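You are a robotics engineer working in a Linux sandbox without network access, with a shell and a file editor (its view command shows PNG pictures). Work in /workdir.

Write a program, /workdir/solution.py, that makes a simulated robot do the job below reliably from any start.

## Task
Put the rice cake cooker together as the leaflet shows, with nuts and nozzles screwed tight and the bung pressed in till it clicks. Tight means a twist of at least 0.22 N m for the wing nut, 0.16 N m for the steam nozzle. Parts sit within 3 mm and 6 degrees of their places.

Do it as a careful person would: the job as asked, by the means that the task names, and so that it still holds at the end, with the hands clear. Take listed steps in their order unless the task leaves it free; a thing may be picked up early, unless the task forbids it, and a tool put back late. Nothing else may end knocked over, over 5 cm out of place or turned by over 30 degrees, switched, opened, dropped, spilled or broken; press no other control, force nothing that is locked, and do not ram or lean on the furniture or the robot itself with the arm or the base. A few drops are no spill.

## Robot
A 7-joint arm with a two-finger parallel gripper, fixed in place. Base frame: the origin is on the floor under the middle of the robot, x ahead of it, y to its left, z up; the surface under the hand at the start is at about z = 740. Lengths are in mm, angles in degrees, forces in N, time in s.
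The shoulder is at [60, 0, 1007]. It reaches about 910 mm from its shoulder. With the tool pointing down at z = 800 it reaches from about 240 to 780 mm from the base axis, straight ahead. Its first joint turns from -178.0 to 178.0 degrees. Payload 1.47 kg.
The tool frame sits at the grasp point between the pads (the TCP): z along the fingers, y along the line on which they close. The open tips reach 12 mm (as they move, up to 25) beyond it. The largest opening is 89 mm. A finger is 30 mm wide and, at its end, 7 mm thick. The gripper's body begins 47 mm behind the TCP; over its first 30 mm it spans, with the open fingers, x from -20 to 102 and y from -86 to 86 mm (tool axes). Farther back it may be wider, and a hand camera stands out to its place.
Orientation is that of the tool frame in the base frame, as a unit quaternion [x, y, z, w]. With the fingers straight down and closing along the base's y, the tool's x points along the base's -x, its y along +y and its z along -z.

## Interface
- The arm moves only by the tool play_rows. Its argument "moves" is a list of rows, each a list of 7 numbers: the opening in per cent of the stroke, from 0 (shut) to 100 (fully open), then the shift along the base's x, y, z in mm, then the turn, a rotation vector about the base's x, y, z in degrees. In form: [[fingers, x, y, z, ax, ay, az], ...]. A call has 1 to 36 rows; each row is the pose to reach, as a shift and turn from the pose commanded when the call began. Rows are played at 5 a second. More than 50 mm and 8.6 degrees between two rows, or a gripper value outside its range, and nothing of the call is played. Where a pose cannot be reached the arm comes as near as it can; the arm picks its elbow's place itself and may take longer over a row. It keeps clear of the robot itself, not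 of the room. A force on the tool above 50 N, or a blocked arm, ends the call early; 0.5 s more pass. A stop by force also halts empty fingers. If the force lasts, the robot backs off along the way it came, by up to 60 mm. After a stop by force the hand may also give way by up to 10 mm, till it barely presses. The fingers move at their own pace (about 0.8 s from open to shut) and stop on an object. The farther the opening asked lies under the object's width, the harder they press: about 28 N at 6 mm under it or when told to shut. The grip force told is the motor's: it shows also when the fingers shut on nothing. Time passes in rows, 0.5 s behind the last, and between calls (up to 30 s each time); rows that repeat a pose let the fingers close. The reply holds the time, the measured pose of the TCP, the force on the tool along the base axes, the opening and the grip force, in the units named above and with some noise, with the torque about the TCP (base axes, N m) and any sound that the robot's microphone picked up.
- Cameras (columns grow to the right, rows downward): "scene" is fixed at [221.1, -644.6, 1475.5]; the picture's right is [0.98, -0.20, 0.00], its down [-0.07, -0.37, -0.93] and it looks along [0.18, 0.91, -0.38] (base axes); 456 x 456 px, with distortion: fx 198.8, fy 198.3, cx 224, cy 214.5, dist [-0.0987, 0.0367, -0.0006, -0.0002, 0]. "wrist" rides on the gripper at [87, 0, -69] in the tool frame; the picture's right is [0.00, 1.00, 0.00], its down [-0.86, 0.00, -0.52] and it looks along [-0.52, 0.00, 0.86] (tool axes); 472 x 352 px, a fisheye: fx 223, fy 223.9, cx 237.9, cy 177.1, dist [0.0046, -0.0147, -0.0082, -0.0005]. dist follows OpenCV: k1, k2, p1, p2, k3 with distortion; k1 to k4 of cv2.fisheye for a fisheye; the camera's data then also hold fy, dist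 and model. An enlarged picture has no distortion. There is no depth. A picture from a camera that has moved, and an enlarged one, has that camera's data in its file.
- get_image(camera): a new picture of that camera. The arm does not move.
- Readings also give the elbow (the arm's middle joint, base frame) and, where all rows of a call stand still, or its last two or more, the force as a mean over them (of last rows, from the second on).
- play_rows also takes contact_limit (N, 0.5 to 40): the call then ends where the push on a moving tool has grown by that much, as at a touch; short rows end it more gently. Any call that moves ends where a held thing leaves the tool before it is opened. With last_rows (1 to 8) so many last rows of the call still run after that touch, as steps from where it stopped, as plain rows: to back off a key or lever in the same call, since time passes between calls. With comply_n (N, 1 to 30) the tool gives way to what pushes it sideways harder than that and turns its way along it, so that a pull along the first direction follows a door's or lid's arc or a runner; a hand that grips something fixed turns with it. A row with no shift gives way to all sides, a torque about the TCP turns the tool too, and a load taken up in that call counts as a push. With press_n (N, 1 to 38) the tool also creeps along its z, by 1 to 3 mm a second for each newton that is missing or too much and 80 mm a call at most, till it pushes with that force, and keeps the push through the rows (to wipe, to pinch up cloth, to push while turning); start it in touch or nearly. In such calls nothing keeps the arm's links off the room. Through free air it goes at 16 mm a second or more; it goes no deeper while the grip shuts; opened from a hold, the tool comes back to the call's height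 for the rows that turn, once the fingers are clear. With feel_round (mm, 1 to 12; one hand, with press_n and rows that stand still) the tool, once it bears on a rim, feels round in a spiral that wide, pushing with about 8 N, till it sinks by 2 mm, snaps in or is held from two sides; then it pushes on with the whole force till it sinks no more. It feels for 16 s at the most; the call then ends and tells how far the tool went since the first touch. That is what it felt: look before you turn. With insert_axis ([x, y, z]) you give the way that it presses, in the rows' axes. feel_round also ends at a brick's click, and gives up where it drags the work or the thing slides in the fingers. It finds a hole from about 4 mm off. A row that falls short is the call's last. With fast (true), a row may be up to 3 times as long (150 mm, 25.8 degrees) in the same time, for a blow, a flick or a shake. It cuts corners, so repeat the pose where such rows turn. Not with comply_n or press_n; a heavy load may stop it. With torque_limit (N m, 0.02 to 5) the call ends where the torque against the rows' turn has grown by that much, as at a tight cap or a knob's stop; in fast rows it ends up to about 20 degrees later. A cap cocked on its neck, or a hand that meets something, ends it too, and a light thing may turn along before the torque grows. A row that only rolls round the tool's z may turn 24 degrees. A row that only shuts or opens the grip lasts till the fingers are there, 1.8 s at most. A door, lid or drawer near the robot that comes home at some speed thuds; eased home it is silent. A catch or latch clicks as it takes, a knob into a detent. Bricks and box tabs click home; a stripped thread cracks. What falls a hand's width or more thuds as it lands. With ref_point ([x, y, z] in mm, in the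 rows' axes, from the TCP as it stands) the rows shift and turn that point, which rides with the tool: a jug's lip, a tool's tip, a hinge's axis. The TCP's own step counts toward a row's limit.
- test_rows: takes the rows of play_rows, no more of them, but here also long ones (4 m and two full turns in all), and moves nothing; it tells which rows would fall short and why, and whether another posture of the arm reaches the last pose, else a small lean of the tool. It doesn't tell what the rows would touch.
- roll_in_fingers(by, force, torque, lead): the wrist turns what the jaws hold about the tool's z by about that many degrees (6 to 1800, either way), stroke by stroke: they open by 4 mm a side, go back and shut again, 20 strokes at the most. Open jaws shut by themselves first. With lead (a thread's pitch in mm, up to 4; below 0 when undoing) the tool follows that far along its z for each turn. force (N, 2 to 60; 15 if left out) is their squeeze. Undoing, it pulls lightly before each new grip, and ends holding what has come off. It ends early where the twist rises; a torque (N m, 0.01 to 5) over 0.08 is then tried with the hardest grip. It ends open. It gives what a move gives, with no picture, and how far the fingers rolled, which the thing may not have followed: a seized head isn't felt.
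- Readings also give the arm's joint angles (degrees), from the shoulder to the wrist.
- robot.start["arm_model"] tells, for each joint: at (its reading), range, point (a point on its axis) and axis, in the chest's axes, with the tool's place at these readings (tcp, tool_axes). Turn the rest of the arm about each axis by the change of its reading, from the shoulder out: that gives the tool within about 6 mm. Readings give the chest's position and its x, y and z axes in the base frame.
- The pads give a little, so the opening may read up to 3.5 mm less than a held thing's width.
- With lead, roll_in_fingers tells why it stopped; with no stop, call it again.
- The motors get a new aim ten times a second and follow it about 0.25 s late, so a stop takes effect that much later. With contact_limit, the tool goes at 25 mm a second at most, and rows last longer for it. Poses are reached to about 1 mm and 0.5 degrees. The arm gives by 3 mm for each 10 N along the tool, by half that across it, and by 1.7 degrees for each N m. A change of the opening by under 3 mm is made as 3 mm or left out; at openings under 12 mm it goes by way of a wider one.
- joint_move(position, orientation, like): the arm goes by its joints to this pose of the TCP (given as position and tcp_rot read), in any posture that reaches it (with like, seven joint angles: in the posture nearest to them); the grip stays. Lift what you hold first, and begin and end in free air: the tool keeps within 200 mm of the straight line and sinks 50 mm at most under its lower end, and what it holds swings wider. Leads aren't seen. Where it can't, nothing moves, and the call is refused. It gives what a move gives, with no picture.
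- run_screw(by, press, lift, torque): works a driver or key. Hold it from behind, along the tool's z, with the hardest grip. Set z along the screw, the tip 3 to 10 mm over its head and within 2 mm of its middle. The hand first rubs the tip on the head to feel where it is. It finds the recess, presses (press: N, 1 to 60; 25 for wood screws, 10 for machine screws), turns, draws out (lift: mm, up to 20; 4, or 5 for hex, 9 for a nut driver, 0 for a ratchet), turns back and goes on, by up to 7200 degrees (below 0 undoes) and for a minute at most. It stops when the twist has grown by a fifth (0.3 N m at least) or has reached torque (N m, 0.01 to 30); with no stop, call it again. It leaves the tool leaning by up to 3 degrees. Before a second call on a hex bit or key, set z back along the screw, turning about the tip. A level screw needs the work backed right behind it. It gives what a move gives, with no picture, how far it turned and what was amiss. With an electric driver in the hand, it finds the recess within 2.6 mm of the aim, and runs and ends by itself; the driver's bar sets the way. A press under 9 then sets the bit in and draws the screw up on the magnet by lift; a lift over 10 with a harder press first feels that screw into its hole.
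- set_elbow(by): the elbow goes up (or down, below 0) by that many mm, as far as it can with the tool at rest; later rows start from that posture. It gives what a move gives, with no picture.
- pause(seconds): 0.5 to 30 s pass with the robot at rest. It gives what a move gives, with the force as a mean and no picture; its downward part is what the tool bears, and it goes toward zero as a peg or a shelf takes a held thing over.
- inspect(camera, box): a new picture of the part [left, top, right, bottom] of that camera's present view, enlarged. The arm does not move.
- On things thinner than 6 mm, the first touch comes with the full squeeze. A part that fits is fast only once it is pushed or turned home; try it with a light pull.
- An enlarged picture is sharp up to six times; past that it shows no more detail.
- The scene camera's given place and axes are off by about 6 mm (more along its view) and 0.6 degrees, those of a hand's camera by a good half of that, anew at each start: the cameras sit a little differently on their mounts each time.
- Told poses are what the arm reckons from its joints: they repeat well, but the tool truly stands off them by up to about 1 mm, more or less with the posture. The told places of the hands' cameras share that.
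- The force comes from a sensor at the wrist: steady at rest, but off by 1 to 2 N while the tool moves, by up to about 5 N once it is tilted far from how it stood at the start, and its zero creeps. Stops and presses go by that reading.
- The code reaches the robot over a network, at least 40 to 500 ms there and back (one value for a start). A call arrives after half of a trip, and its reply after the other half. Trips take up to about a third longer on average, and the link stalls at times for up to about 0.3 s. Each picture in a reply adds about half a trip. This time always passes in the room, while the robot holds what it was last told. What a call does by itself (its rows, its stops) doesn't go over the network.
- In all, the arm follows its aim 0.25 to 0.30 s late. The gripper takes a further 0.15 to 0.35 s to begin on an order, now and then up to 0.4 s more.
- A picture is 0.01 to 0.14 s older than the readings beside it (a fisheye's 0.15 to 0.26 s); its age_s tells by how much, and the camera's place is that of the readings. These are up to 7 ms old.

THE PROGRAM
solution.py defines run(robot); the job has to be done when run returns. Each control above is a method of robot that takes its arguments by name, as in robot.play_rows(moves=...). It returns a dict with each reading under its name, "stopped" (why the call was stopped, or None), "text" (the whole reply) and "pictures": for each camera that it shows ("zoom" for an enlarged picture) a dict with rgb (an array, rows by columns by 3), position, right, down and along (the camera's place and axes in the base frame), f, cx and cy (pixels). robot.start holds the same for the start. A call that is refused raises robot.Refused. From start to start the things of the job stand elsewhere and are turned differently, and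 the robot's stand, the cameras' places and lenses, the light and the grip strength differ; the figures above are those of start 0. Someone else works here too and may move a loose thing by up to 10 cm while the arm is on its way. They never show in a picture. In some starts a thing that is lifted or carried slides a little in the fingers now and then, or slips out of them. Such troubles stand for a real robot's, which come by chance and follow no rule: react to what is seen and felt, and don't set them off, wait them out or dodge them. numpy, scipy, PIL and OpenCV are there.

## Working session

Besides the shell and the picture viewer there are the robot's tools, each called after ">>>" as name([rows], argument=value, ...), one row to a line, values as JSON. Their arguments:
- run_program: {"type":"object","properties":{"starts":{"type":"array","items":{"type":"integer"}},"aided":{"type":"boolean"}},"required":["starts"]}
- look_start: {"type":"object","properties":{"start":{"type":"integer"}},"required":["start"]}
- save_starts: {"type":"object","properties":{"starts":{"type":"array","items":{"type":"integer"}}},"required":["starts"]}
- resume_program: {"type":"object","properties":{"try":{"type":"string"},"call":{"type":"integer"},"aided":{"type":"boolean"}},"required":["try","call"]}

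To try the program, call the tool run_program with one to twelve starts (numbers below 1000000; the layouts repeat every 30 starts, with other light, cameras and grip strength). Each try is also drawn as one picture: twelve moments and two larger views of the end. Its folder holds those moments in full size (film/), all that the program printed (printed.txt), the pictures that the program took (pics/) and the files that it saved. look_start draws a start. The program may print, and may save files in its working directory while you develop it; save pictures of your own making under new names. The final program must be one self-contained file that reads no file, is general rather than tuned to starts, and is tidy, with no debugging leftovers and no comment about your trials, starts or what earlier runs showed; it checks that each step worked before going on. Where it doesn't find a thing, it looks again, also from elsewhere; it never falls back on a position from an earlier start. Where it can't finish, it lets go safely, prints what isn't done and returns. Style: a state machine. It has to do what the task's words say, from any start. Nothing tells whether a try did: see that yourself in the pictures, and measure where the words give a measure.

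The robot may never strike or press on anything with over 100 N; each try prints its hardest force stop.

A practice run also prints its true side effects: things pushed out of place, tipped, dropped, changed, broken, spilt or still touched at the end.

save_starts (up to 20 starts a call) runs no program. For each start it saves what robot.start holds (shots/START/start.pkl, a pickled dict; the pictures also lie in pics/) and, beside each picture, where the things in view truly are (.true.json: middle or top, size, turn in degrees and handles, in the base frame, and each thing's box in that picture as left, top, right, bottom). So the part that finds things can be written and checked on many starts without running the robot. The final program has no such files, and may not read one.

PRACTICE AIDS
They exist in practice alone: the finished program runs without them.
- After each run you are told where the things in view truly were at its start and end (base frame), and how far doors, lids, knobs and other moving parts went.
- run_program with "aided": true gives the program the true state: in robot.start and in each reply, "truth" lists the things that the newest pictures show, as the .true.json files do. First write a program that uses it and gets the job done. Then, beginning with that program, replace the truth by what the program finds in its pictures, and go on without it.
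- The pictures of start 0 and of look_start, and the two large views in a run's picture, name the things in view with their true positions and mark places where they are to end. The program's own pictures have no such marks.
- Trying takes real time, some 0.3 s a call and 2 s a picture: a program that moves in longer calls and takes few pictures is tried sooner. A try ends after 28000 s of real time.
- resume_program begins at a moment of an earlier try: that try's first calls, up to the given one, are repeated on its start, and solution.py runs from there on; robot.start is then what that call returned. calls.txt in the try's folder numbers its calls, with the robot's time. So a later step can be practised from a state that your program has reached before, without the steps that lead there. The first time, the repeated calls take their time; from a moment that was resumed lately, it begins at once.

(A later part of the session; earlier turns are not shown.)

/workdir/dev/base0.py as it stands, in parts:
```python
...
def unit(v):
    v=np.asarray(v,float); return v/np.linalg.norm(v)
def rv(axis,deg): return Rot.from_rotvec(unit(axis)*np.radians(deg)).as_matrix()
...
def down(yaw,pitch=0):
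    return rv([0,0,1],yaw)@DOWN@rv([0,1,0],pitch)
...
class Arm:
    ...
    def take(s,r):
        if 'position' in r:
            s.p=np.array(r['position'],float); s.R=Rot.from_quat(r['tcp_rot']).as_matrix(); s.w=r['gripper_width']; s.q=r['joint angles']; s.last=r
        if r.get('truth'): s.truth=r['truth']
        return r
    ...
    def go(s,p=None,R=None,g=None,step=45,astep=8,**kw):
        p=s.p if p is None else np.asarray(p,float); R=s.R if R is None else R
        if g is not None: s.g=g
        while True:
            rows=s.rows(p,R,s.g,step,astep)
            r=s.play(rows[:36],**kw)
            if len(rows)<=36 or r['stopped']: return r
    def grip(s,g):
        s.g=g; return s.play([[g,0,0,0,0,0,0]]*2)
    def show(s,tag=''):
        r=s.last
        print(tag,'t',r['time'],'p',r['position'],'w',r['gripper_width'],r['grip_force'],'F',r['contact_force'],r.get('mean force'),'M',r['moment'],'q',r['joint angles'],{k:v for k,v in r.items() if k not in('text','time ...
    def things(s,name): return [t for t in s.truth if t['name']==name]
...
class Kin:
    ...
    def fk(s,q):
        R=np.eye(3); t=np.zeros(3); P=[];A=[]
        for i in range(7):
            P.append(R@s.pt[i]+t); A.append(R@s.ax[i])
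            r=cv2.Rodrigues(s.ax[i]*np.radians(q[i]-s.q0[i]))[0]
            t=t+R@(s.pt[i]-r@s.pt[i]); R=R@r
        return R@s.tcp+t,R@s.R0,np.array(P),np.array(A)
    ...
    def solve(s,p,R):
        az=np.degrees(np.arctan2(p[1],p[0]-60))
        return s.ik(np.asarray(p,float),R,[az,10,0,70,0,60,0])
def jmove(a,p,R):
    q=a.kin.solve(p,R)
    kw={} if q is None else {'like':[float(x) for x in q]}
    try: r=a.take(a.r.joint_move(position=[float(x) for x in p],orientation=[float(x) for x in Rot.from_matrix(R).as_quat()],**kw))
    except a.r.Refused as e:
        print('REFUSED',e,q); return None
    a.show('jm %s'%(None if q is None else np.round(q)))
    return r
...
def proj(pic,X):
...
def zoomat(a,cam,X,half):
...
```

View /workdir/tmp/a.png

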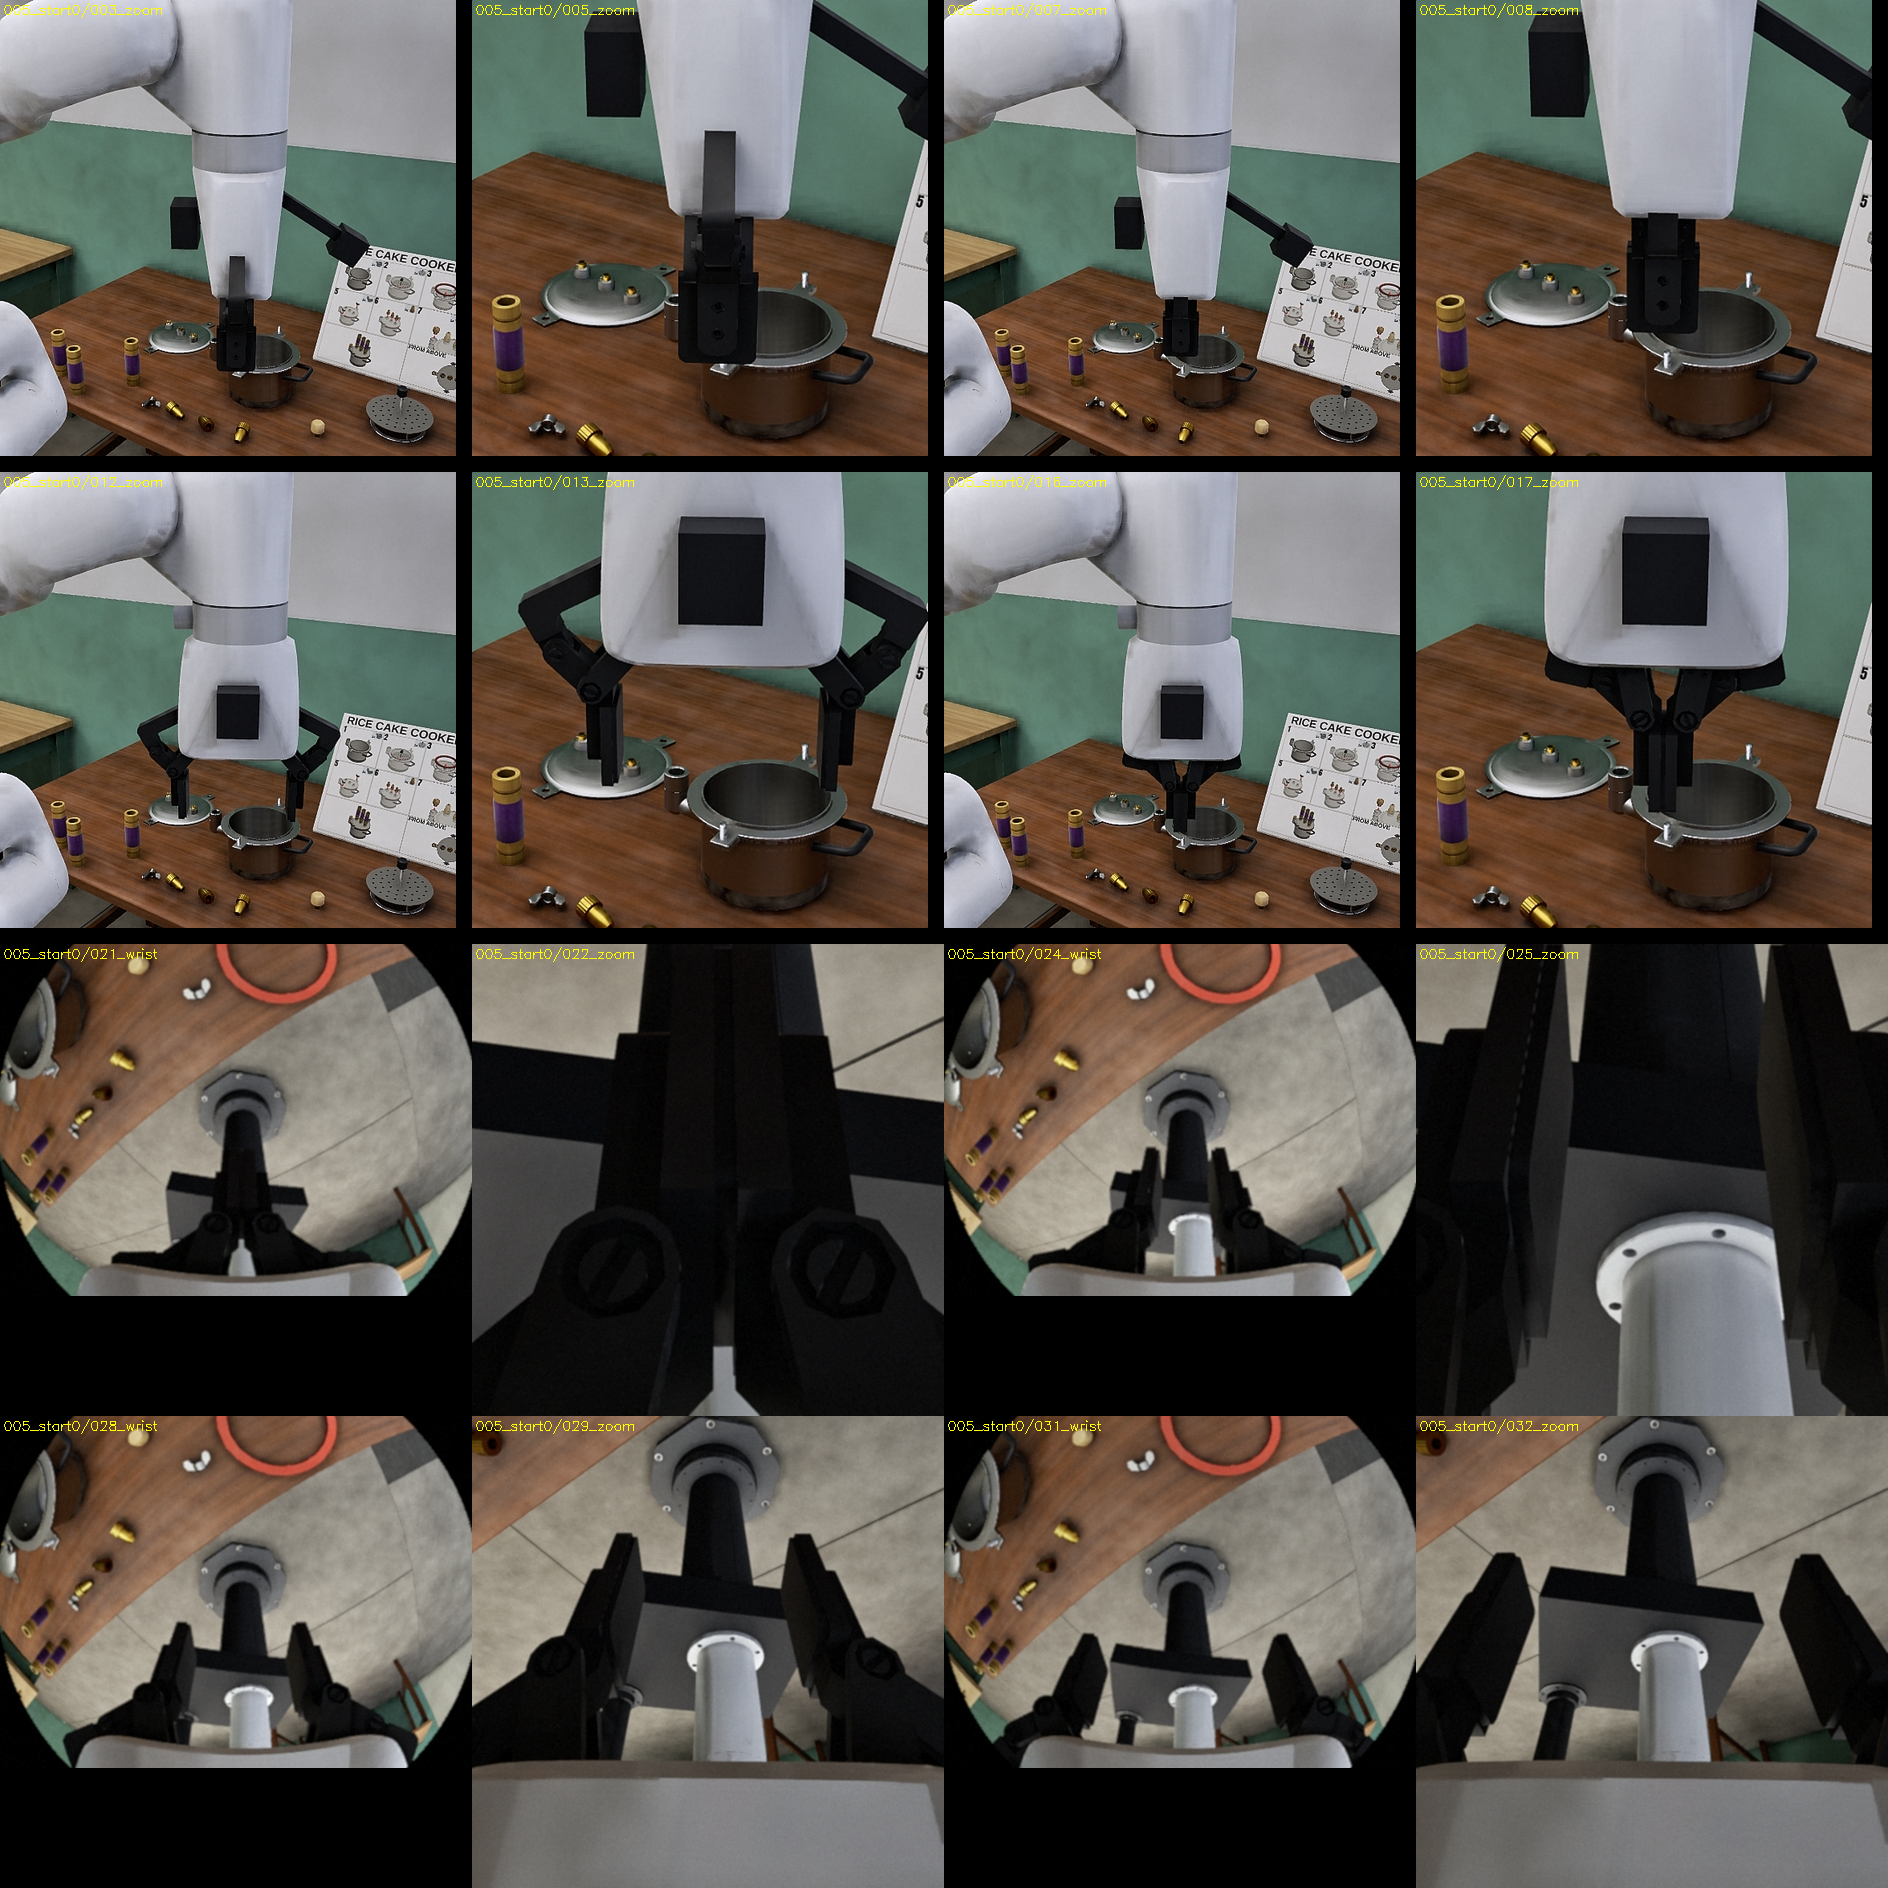

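View /workdir/tmp/b.png

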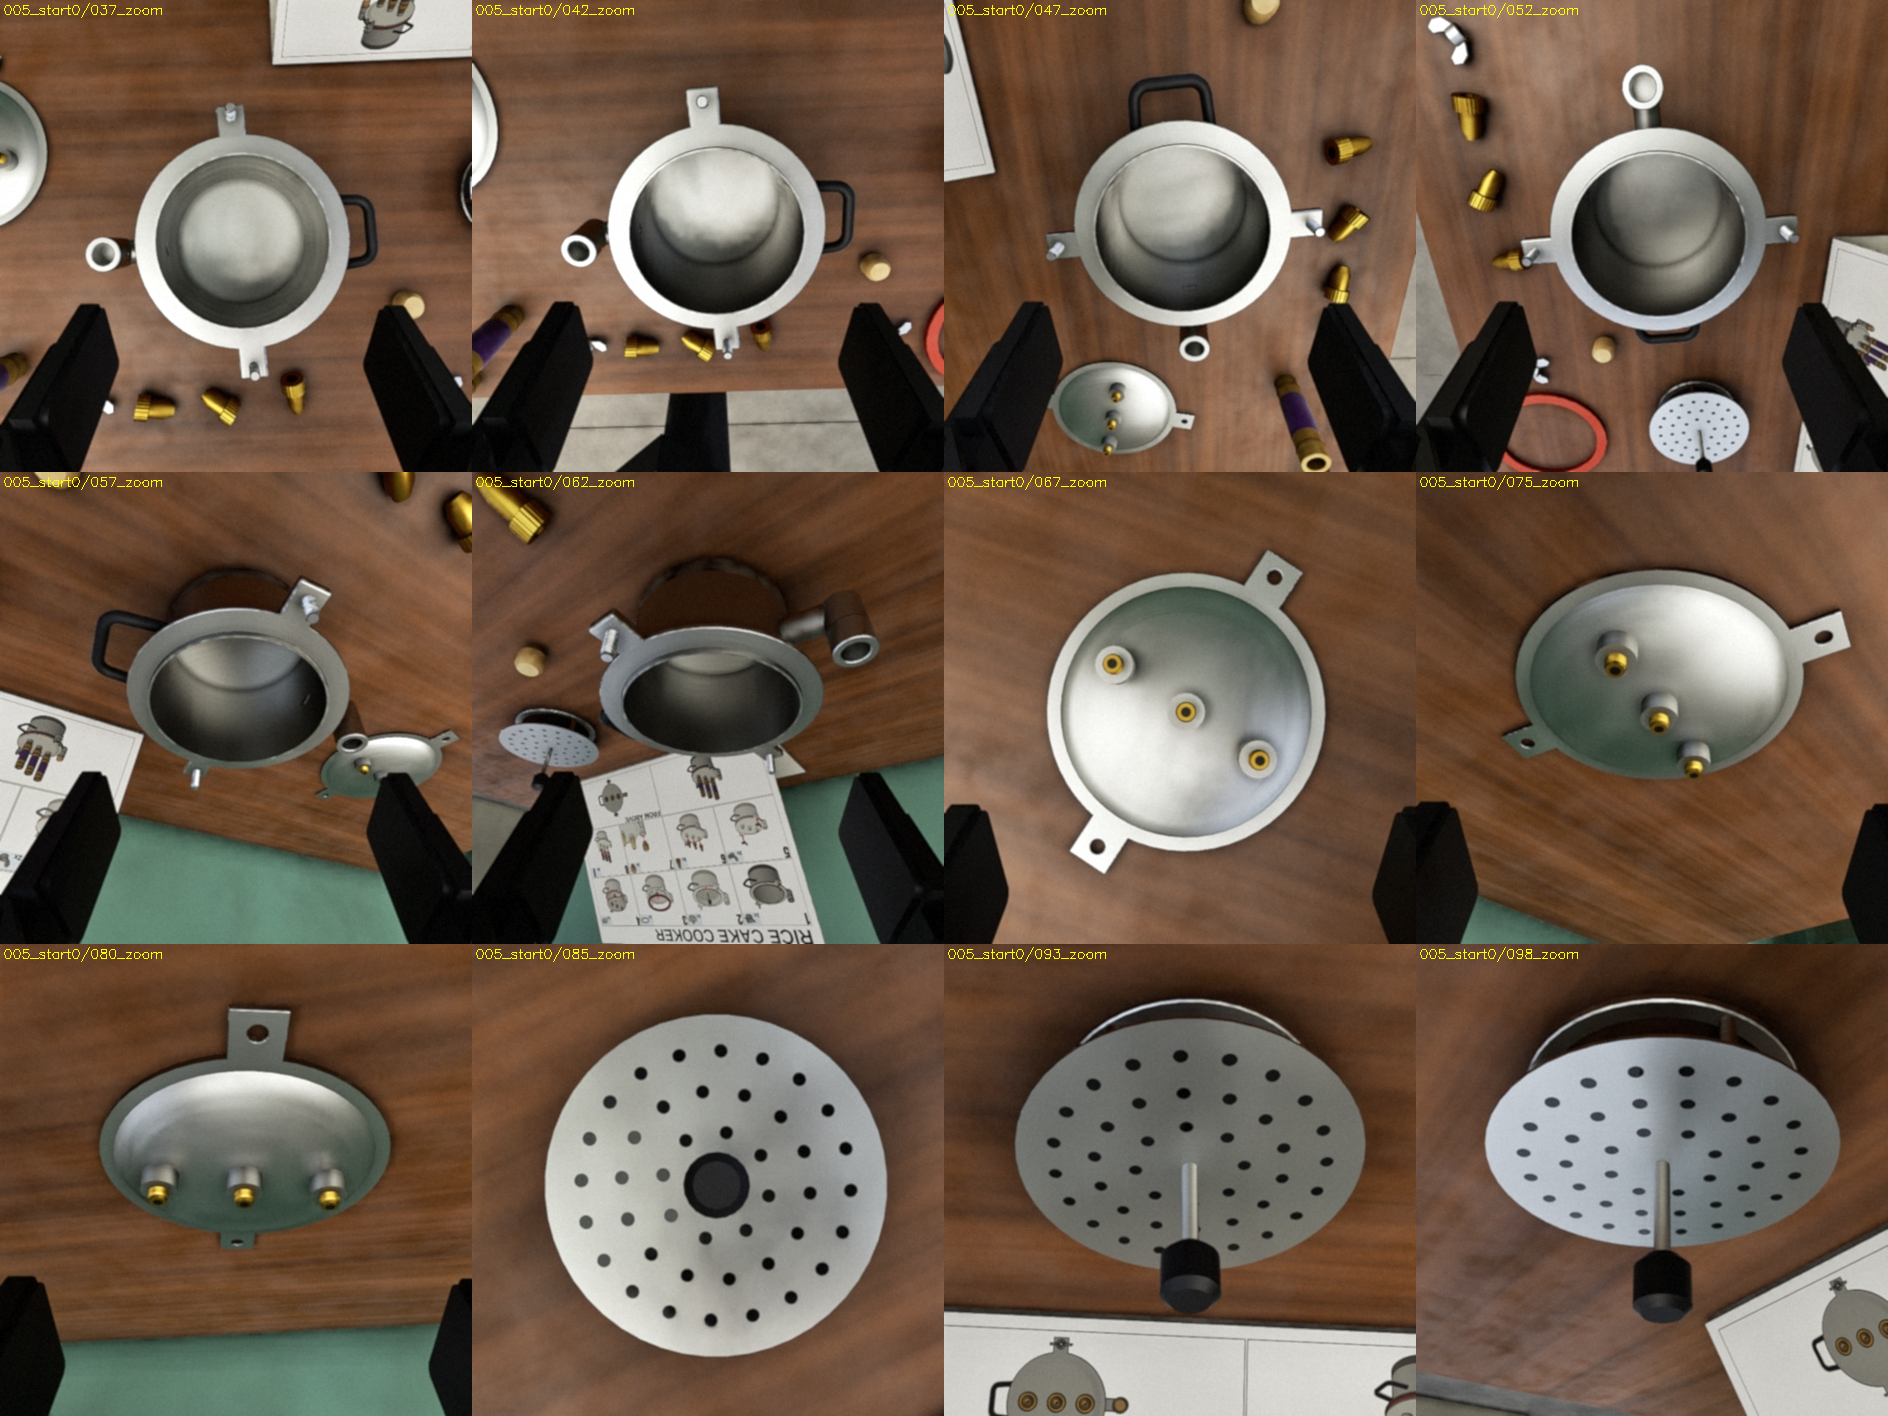

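```bash
cd /workdir; cat > dev/fit0.py <<'E'
import numpy as np, cv2, pickle
from scipy.optimize import least_squares
from scipy.ndimage import map_coordinates
exec(open('/workdir/dev/base0.py').read())
def corrected(pic,m):
    A=np.array([pic['right'],pic['down'],pic['along']]).T
    B=A@cv2.Rodrigues(np.radians(np.asarray(m[3:6],float)))[0]
    o=dict(pic); o['position']=pic['position']+A@np.asarray(m[:3]); o['right'],o['down'],o['along']=B.T
    return o
def circ(c,r,n=48,a0=0,a1=360):
    t=np.radians(np.linspace(a0,a1,n,endpoint=False))
    return np.asarray(c)+r*np.c_[np.cos(t),np.sin(t),0*t],np.c_[-np.sin(t),np.cos(t),0*t]
def seg(a,b,n=6):
    a=np.asarray(a,float);b=np.asarray(b,float);t=(np.arange(n)+.5)/n
    return a+t[:,None]*(b-a),np.tile(unit(b-a),(n,1))
def cyl(c,r,z0,z1,eye,n=5):
    d=eye[:2]-np.asarray(c[:2]);L=np.linalg.norm(d);b=np.arctan2(d[1],d[0]);h=np.arccos(min(1,r/L))
    o=[seg([c[0]+r*np.cos(b+s*h),c[1]+r*np.sin(b+s*h),z0],[c[0]+r*np.cos(b+s*h),c[1]+r*np.sin(b+s*h),z1],n) for s in(-1,1)]
    return cat(o)
def cat(l): return np.vstack([x[0] for x in l]),np.vstack([x[1] for x in l])
def edges(pic,X,T,rng):
    if 'f32' not in pic: pic['f32']=cv2.GaussianBlur(np.sqrt(pic['rgb'].astype(np.float32)/255)*255,(0,0),0.7)
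    u=proj(pic,X);t=proj(pic,X+T*.1)-u;t/=np.linalg.norm(t,axis=1)[:,None];n=np.c_[t[:,1],-t[:,0]]
    s=np.arange(-rng-1,rng+1.01,.5)
    P=0
    for k in(-1.5,0,1.5):
        g=(u[:,None]+s[None,:,None]*n[:,None]+k*t[:,None]).astype(np.float32)
        P=P+cv2.remap(pic['f32'],g[...,0],g[...,1],cv2.INTER_LINEAR,borderMode=cv2.BORDER_REPLICATE)/3
    G=np.linalg.norm(P[:,2:]-P[:,:-2],axis=2);s=s[1:-1]
    pk=np.zeros_like(G);pk[:,1:-1]=(G[:,1:-1]>=G[:,2:])&(G[:,1:-1]>G[:,:-2])
    i=np.argmax(G*pk*np.exp(-(s/rng)**2),1).clip(1,len(s)-2);r=np.arange(len(i))
    a,b,c=G[r,i-1],G[r,i],G[r,i+1]
    off=s[i]+.25*(a-c)/np.minimum(a-2*b+c,-1e-6)
    H,W=pic['rgb'].shape[:2]
    ok=(b>5)&(pk[r,i]>0)&(u[:,0]>3)&(u[:,0]<W-4)&(u[:,1]>3)&(u[:,1]<H-4)
    return u+off[:,None]*n,n,ok
def fit(items,P,free,rngs=(10,6,4,3,2.5)):
    # items: (pic, model(P,eye)->X,T)
    def setp(x):
        Q=dict(P);Q.update(zip(free,x));return Q
    M=lambda Q:[Q.get('m%d'%i,0) for i in range(6)]
    x=np.array([P[k] for k in free],float)
    for rng in rngs:
        Q=setp(x);obs=[]
        for pic,mod in items:
            c=corrected(pic,M(Q));X,T=mod(Q,c['position']);obs.append(edges(c,X,T,rng));pic['f32']=c['f32']
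        def res(x):
            Q=setp(x);o=[]
            for (pic,mod),(u,n,ok) in zip(items,obs):
                c=corrected(pic,M(Q));o.append((((proj(c,mod(Q,c['position'])[0])-u)*n).sum(1))[ok])
            return np.concatenate(o)
        r=least_squares(res,x,loss='cauchy',f_scale=max(.5,rng/5),diff_step=None,max_nfev=15);x=r.x
    print('med resid',np.median(np.abs(r.fun)),len(r.fun))
    return setp(x)
def draw(items,P,out,cols=4,sc=1):
    ims=[]
    for pic,mod in items:
        c=corrected(pic,[P.get('m%d'%i,0) for i in range(6)]);im=cv2.resize(pic['rgb'][:,:,::-1],None,fx=sc,fy=sc,interpolation=cv2.INTER_CUBIC)
        for u in proj(c,mod(P,c['position'])[0]): cv2.circle(im,(int(((u[0]+.5)*sc-.5)*16),int(((u[1]+.5)*sc-.5)*16)),12,(0,255,0),-1,cv2.LINE_AA,4)
        ims.append(im)
    while len(ims)%cols: ims.append(np.zeros_like(ims[0]))
    cv2.imwrite(out,np.vstack([np.hstack(ims[r:r+cols]) for r in range(0,len(ims),cols)]))
def backp(pic,u,z):
    d=pic['right']*(u[0]-pic['cx'])/pic['f']+pic['down']*(u[1]-pic['cy'])/pic['f']+pic['along']
    return pic['position']+d*(z-pic['position'][2])/d[2]
def tri(obs):
    A=0;b=0
    for pic,u in obs:
        d=unit(pic['right']*(u[0]-pic['cx'])/pic['f']+pic['down']*(u[1]-pic['cy'])/pic['f']+pic['along'])
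        N=np.eye(3)-np.outer(d,d);A=A+N;b=b+N@pic['position']
    return np.linalg.solve(A,b)
E
cat > tmp/g1.py <<'E'
exec(open('/workdir/dev/fit0.py').read())
log=pickle.load(open('runs/005_start0/log.pkl','rb'))
D=[l[1] for l in log if l[0]=='drumz'];L=[l[1] for l in log if l[0]=='lidz'];S=[l[1] for l in log if l[0]=='platez']
np.set_printoptions(precision=1,suppress=True)
f=tri(zip(D,[(103,254),(579-472,249),(1194-944,348),(1642-1416,87),(351,742-472),(854-472,648-472)]));print('filler',f)
s1=tri(zip(D,[(230,109),(702-472,102),(1054-944,254),(1794-1416,238),(195,782-472),(772-472,770-472)]));print('s1',s1)
s2=tri(zip(D,[(254,375),(727-472,355),(1320-944,232),(1526-1416,261),(311,610-472),(608-472,653-472)]));print('s2',s2, np.linalg.norm(s1-s2),(s1+s2)/2,np.linalg.norm((f-(s1+s2)/2)[:2]))
for nm,us in dict(a=[(1112-944,663-472),(1615-1416,665-472),(157,1197-944)],b=[(1186-944,712-472),(1658-1416,723-472),(243,1198-944)],c=[(1259-944,760-472),(1694-1416,770-472),(330,1200-944)],h1=[(1274-944,577-472),(1527-1416,743-472),(237,1242-944)],h2=[(1097-944,846-472),(1823-1416,636-472),(258,1033-944)]).items():
    if nm in 'ac': us=[dict(a=(1259-944,760-472),c=(1112-944,663-472))[nm]]+us[1:]
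    print(nm,tri(zip(L,us)))
print('knob',tri(zip(S,[(717-472,1185-944),(1190-944,1296-944),(1662-1416,1312-944)])))
E
python3 tmp/g1.py
```

```text
filler [447.5 512.7 837.4]
s1 [598.2 513.7 855.4]
s2 [465.5 362.2 856.5] 201.4345967375023 [531.9 437.9 855.9] 112.73187155983486
a [422.7 679.5 767.5]
b [396.2 722.  766.8]
c [368.9 765.3 766.5]
h1 [480.7 775.4 744.5]
h2 [310.8 669.2 743.6]
knob [774.3 262.1 832.2]
```

```bash
cd /workdir; cat > tmp/g2.py <<'E'
exec(open('/workdir/dev/fit0.py').read())
log=pickle.load(open('runs/005_start0/log.pkl','rb'))
D=[l[1] for l in log if l[0]=='drumz'];L=[l[1] for l in log if l[0]=='lidz'];S=[l[1] for l in log if l[0]=='platez']
def frame(P,k):
    return np.array([P[k+'x'],P[k+'y'],0]),rv([0,0,1],P.get(k+'a',0))
def place(fn,k):
    def m(P,eye):
        o,R=frame(P,k);X,T=fn(P,(eye-o)@R);return X@R.T+o,T@R.T
    return m
def drum(P,e):
    l=[circ([0,0,P['z1']],P['r1'],90),circ([0,0,P['z2']],P['r2'],60),circ([-P['fx'],0,P['fz']],P['fo'],20),circ([-P['fx'],0,P['fz']],P['fi'],16)]
    for s in(-1,1):
        l+=[cyl([0,s*P['sy']],P['sr'],847,855,e,3),circ([0,s*P['sy'],P['sz']],P['sr']-.6,8),seg([-8,s*P['ly'],P['lz']],[8,s*P['ly'],P['lz']],4)]
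        l+=[seg([k*P['lx'],s*92,P['lz']],[k*P['lx'],s*108,P['lz']],4) for k in(-1,1)]
    return cat(l)
def lid(P,e):
    l=[circ([0,0,P['lz1']],P['lr'],90)]
    for s in(-1,1):
        l+=[circ([0,s*P['hy'],P['lz1']],P['hr'],14),seg([-8,s*P['ey'],P['lz1']],[8,s*P['ey'],P['lz1']],4)]
        l+=[seg([k*P['ex'],s*90,P['lz1']],[k*P['ex'],s*108,P['lz1']],4) for k in(-1,1)]
    for s in(-1,0,1):
        l+=[circ([s*P['bx'],0,P['pz']],P['pr'],10),cyl([s*P['bx'],0],P['gr'],P['pz']-5,P['pz']-2,e,2),circ([s*P['bx'],0,P['bz']],P['br'],14)]
    return cat(l)
def plate(P,e):
    return cat([circ([0,0,P['sz1']],P['sr1'],90),cyl([0,0],P['kr'],818,828,e),cyl([0,0],P['rr'],780,800,e)])
P=dict(dx=531.9,dy=437.9,da=-41.2,z1=833,r1=86,z2=837,r2=68,fx=113,fz=838,fo=14,fi=9,sy=100,sr=4,sz=858,ly=110,lz=834,lx=11,
 Lx=396,Ly=722,La=-58,lz1=743,lr=86,hy=100,hr=5,ey=112,ex=12,bx=50,pz=769,pr=3,gr=6,bz=762,br=11,
 Sx=774.5,Sy=261.5,sz1=770,sr1=65,kr=10,rr=3,m0=0,m1=0,m2=0,m3=0,m4=0,m5=0)
it=[(p,place(drum,'d')) for p in D]+[(p,place(lid,'L')) for p in L]+[(p,place(plate,'S')) for p in S]
P=fit(it,P,['dx','dy','da','Lx','Ly','La','Sx','Sy','sz1','z1','r1','z2','r2']+['m%d'%i for i in range(6)],(12,8,6))
P=fit(it,P,list(P),(6,4,3,2.5,2))
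print({k:round(float(v),2) for k,v in P.items()})
pickle.dump(P,open('tmp/P0.pkl','wb'))
draw(it[:9],P,'tmp/a.png',3,1.4)
E
python3 tmp/g2.py
```

```text
med resid 0.3864423462606685 2356
med resid 0.2245841128750477 2305
{'dx': 532.49, 'dy': 438.64, 'da': -41.14, 'z1': 839.23, 'r1': 87.38, 'z2': 843.15, 'r2': 69.09, 'fx': 114.03, 'fz': 838.75, 'fo': 14.17, 'fi': 8.66, 'sy': 101.74, 'sr': 3.71, 'sz': 859.13, 'ly': 111.5, 'lz': 838.15, 'lx': 11.04, 'Lx': 396.73, 'Ly': 722.41, 'La': -57.94, 'lz1': 743.01, 'lr': 87.67, 'hy': 101.63, 'hr': 4.47, 'ey': 113.94, 'ex': 13.27, 'bx': 50.78, 'pz': 770.35, 'pr': 2.56, 'gr': 5.76, 'bz': 762.85, 'br': 11.12, 'Sx': 774.89, 'Sy': 261.85, 'sz1': 772.0, 'sr1': 66.18, 'kr': 9.77, 'rr': 2.84, 'm0': -1.55, 'm1': 0.04, 'm2': -3.13, 'm3': 0.1, 'm4': -0.23, 'm5': -0.24}
```

View /workdir/tmp/a.png

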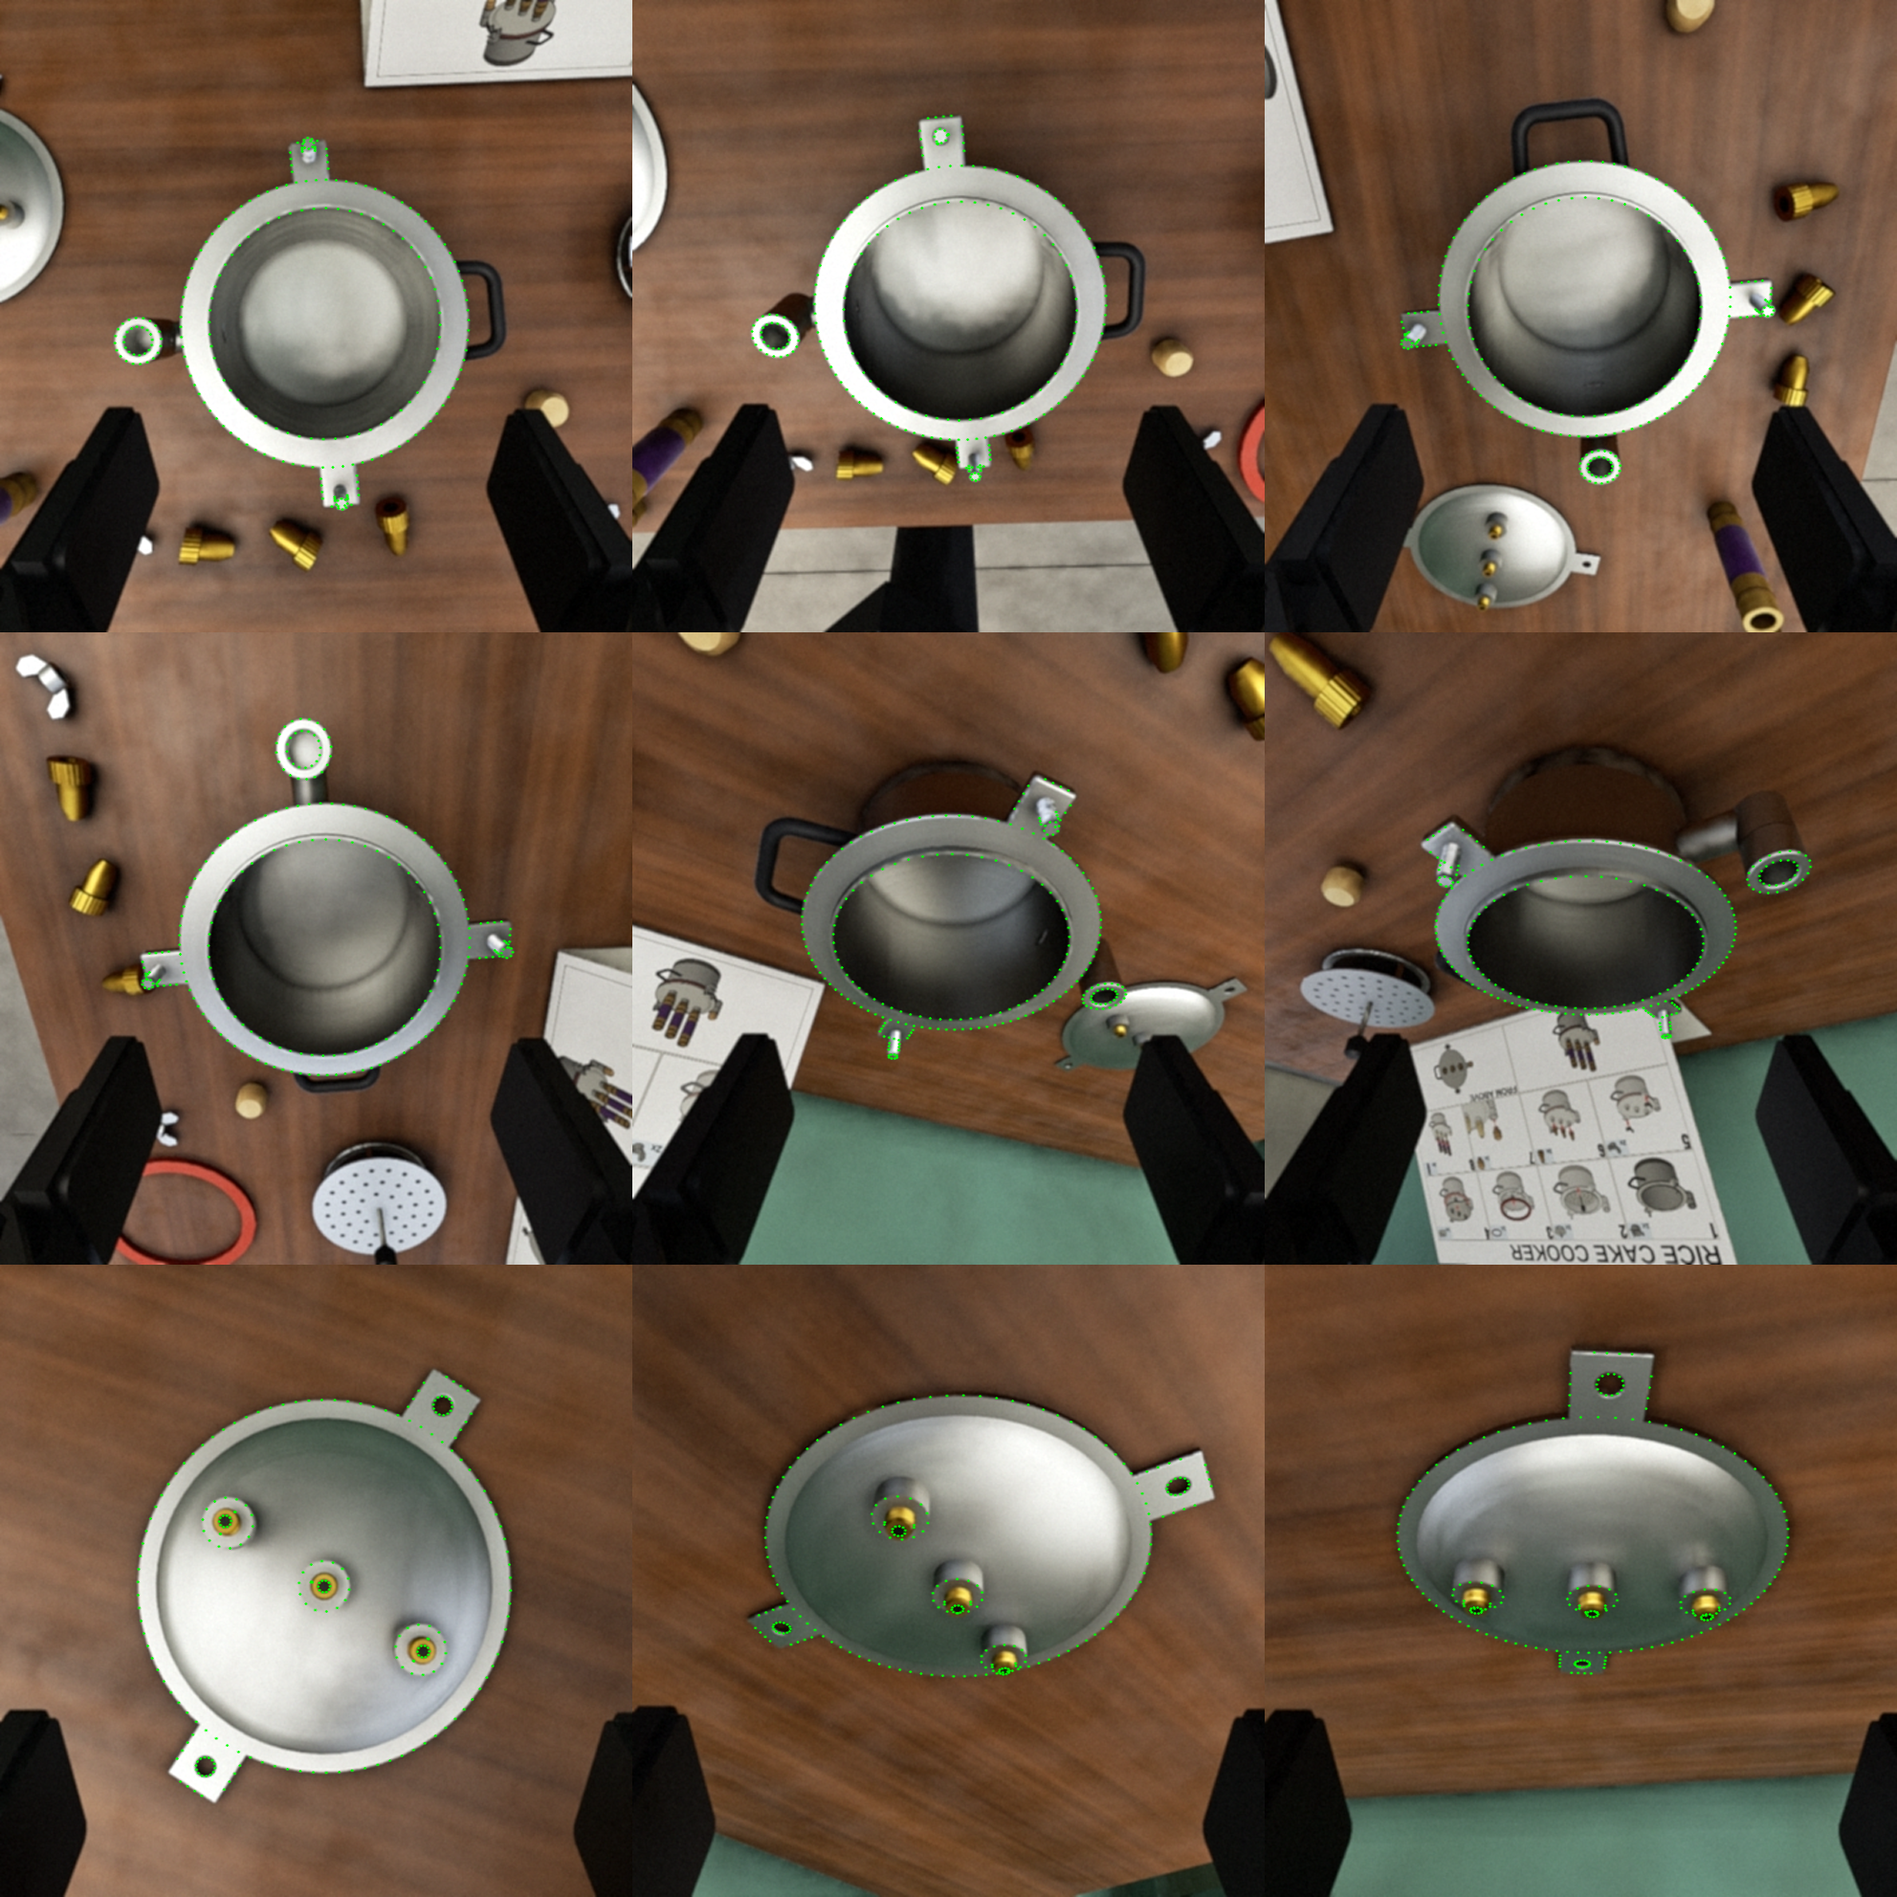

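```bash
cd /workdir; python3 - <<'E'
s=open('dev/fit0.py').read()
s=s.replace("o['right'],o['down'],o['along']=B.T","o['right'],o['down'],o['along']=B.T\n    k=1+m[6]/100; o['f']=pic['f']*k\n    if 'fy' in pic: o['fy']=pic['fy']*k").replace("range(6)","range(7)")
open('dev/fit0.py','w').write(s)
s=open('tmp/g2.py').read()
i=s.index("P=fit(it")
s=s[:i]+"""
P=pickle.load(open('tmp/P0.pkl','rb'))
for k in 'r1 r2 fx fo fi sy ly lx lr hy ey ex bx sr1'.split(): P[k]/=1.017
P['m6']=1.7;P['sy']=P['hy']=100
P=fit(it,P,[k for k in P if k not in('sy','hy')],(4,3,2.5,2))
print({k:round(float(v),2) for k,v in P.items()})
pickle.dump(P,open('tmp/P1.pkl','wb'))
"""
open('tmp/g3.py','w').write(s)
E
python3 tmp/g3.py
cat > tmp/g4.py <<'E'
exec(open('/workdir/dev/fit0.py').read())
import json
P=pickle.load(open('tmp/P1.pkl','rb'));m=[P['m%d'%i] for i in range(7)]
def load(n):
    p={k:(np.array(v) if isinstance(v,list) else v) for k,v in json.load(open(n+'.json')).items()};p['rgb']=cv2.imread(n+'.png')[:,:,::-1];return p
def ortho(pic,o,ex,ey,h,res=.1,step=5):
    g=np.arange(-h,h,res);X,Y=np.meshgrid(g,-g);u=proj(pic,np.asarray(o)+X.reshape(-1,1)*np.asarray(ex)+Y.reshape(-1,1)*np.asarray(ey)).astype(np.float32).reshape(len(g),len(g),2)
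    im=cv2.remap(np.ascontiguousarray(pic['rgb'][:,:,::-1]),u[...,0],u[...,1],cv2.INTER_CUBIC)
    for v in np.arange(-h,h,step):
        k=int(round((v+h)/res));im[k,::4]=(0,255,0) if abs(v)>1e-6 else (0,0,255);im[::4,k]=(0,255,0) if abs(v)>1e-6 else (0,0,255)
    return im
if __name__=='__main__':
    a=corrected(load('runs/003_start0/pics/027_zoom'),m);b=corrected(load('runs/003_start0/pics/030_zoom'),m);c=corrected(load('runs/003_start0/pics/034_zoom'),m)
    R=rv([0,0,1],-16);i1=ortho(a,[292,427,749.5],R[:,0],R[:,1],30)
    R=rv([0,0,1],-58);u=R[:,1]*np.cos(.2)-np.array([0,0,1])*np.sin(.2)
    v=unit(b['position']-[339,382,751])
    for u in (R[:,0],R[:,1],-R[:,0],-R[:,1]): print(proj(b,np.array([339,382,751])+20*u))
    u=R[:,0]*np.cos(.2)-np.array([0,0,1])*np.sin(.2)
    i2=ortho(b,[339,382,751],unit(np.cross(u,v)),u,30)
    v=unit(c['position']-[605,265,755]);i3=ortho(c,[605,265,755],unit(np.cross([0,0,1],v)),[0,0,1],30)
    cv2.imwrite('tmp/a.png',np.hstack([i1,i2,i3]))
E
python3 tmp/g4.py
```

```text
med resid 0.22486584420230715 2313
{'dx': 532.45, 'dy': 438.67, 'da': -41.14, 'z1': 839.26, 'r1': 85.86, 'z2': 843.11, 'r2': 67.89, 'fx': 112.07, 'fz': 838.76, 'fo': 13.92, 'fi': 8.49, 'sy': 100.0, 'sr': 3.67, 'sz': 858.75, 'ly': 109.54, 'lz': 838.13, 'lx': 10.87, 'Lx': 396.75, 'Ly': 722.4, 'La': -57.95, 'lz1': 743.21, 'lr': 86.31, 'hy': 100.0, 'hr': 4.39, 'ey': 112.16, 'ex': 13.07, 'bx': 49.99, 'pz': 770.11, 'pr': 2.52, 'gr': 5.68, 'bz': 762.73, 'br': 10.94, 'Sx': 774.9, 'Sy': 261.83, 'sz1': 772.14, 'sr1': 65.04, 'kr': 9.61, 'rr': 2.79, 'm0': -1.51, 'm1': 0.03, 'm2': 1.46, 'm3': 0.1, 'm4': -0.23, 'm5': -0.24, 'm6': -0.01}
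[[116.66922416 212.33708021]]
[[210.60942949 358.01050624]]
[[383.30385372 286.22055327]]
[[298.46063044 129.73296717]]
```

View /workdir/tmp/a.png

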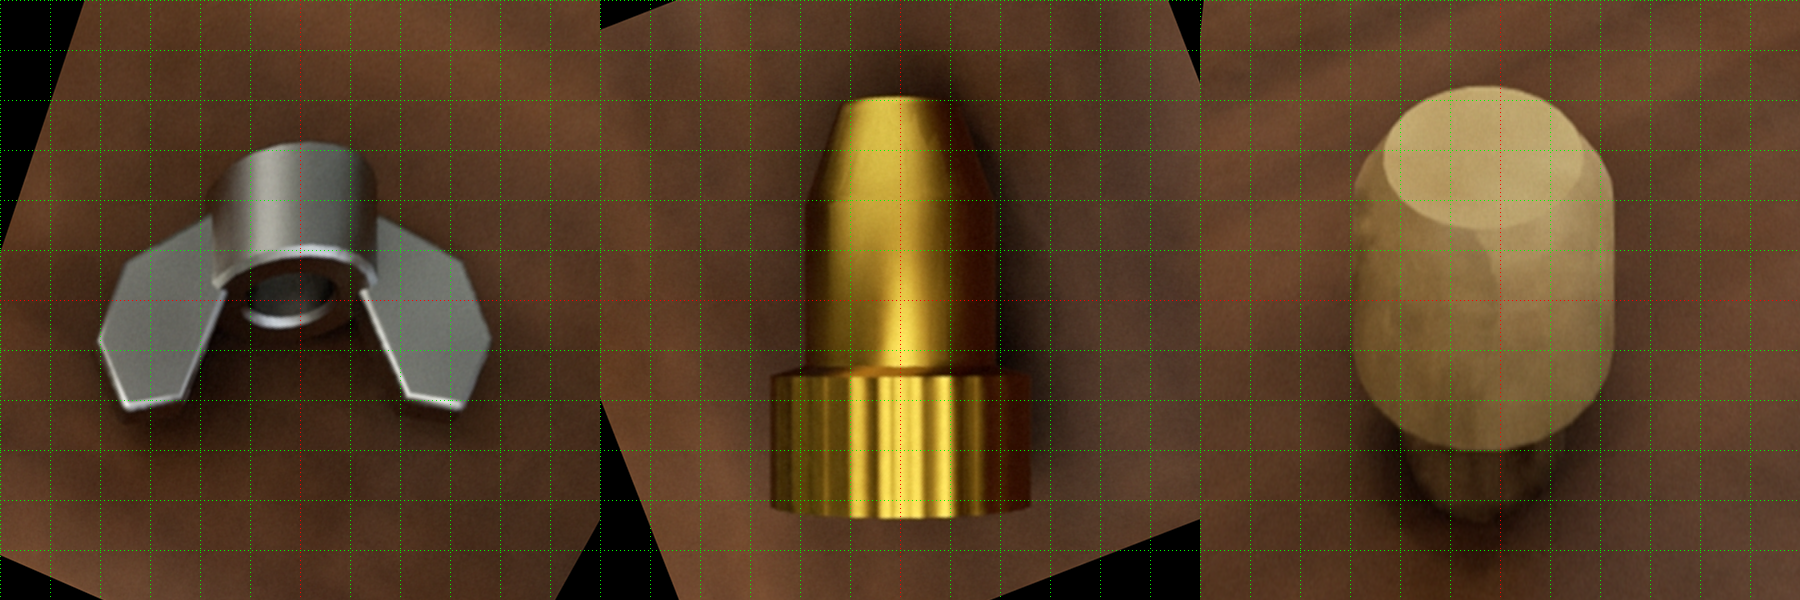

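```bash
cd /workdir
cat >> dev/base0.py <<'E'
def tilt(az,lean,yawrel=180):
    # tool leans its tip toward azimuth az; camera outward (up) for yawrel 180
    return rv([-np.sin(np.radians(az)),np.cos(np.radians(az)),0],-lean)@down(az+yawrel)
def azim(p): return np.degrees(np.arctan2(p[1],p[0]-60))
def pct(w): return float(np.clip(w/0.888,0,100))
def tip(w):
    s=(w/2+ (35.465-44.4)+0)  # placeholder
    return np.interp(w,[0,20,40,60,88.8],[25,24.3,22.5,19.5,12])
def szoom(a,X,half=38): return zoomat(a,'scene',X,half)
def wzoom(a,X,half=38): return zoomat(a,'wrist',X,half)
def tr(a,*names):
    for n in names:
        for t in a.things(n): print('     T',n,t['centre'],t['yaw'],t['tilt'])
E
cat > dev/e3.py <<'E'
def run(robot):
    a=Arm(robot); a.kin=Kin(robot.start)
    D=np.array([532.45,438.67,0]); Da=-41.14
    # finger reach against opening
    jmove(a,[520,200,900],down(200))
    for w in (88,60,40,26,17,0):
        a.grip(pct(w)); a.go([520,200,775]); a.go([520,200,745],contact_limit=3); a.show('touch %d'%w); a.go([520,200,790])
    # plate
    S=np.array([774.9,261.8,0]); R=tilt(azim(S),15)
    a.go([520,200,950],g=pct(60))
    jmove(a,S+[0,0,920],R); a.go(S+[0,0,838]); a.grip(0); a.show('grip'); a.pic()
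    a.go(S+[0,0,1000]); robot.pause(seconds=.5); a.pic(); a.show('lift')
    jmove(a,D+[0,0,1000],tilt(azim(D),15)); a.go(D+[0,0,960]); a.pic(); a.go(D+[0,0,860]); a.show(); a.go(D+[0,0,830],contact_limit=4); a.show('down')
    a.grip(pct(50)); a.go(D+[0,0,960]); a.pic(); tr(a,'splash plate','cooker drum')
    # ring
    C=np.array([655,77,0.]); az=azim(C); u=rv([0,0,1],az+180)[:,0]; R=down(az+90+180); G=C+77.5*u
    a.g=pct(40); jmove(a,G+[0,0,900],R); a.grip(pct(40)); a.pic(); wzoom(a,C+[0,0,748],90); a.go(G+[0,0,766.5]); a.grip(0); a.show('ring grip')
    a.go(G+[0,0,920]); a.pic(); a.show('ring lift'); tr(a,'sealing ring'); szoom(a,C+[0,0,900])
    az=Da+0; u=rv([0,0,1],az)[:,0]; G=D+77.5*u; R=down(az+90)
    print(a.kin.solve(G+[0,0,900],R))
    jmove(a,G+[0,0,920],R); a.go(G+[0,0,880]); a.pic(); szoom(a,D+[0,0,850],25); tr(a,'sealing ring')
    a.go(G+[0,0,860],contact_limit=3); a.show('ring down'); szoom(a,D+[0,0,850],25); tr(a,'sealing ring')
    a.grip(pct(30)); a.go(G+[0,0,950]); a.pic(); szoom(a,D+[0,0,850],25); tr(a,'sealing ring','cooker drum')
E
cat dev/base0.py dev/e3.py > solution.py
```

```text
(no output)
```

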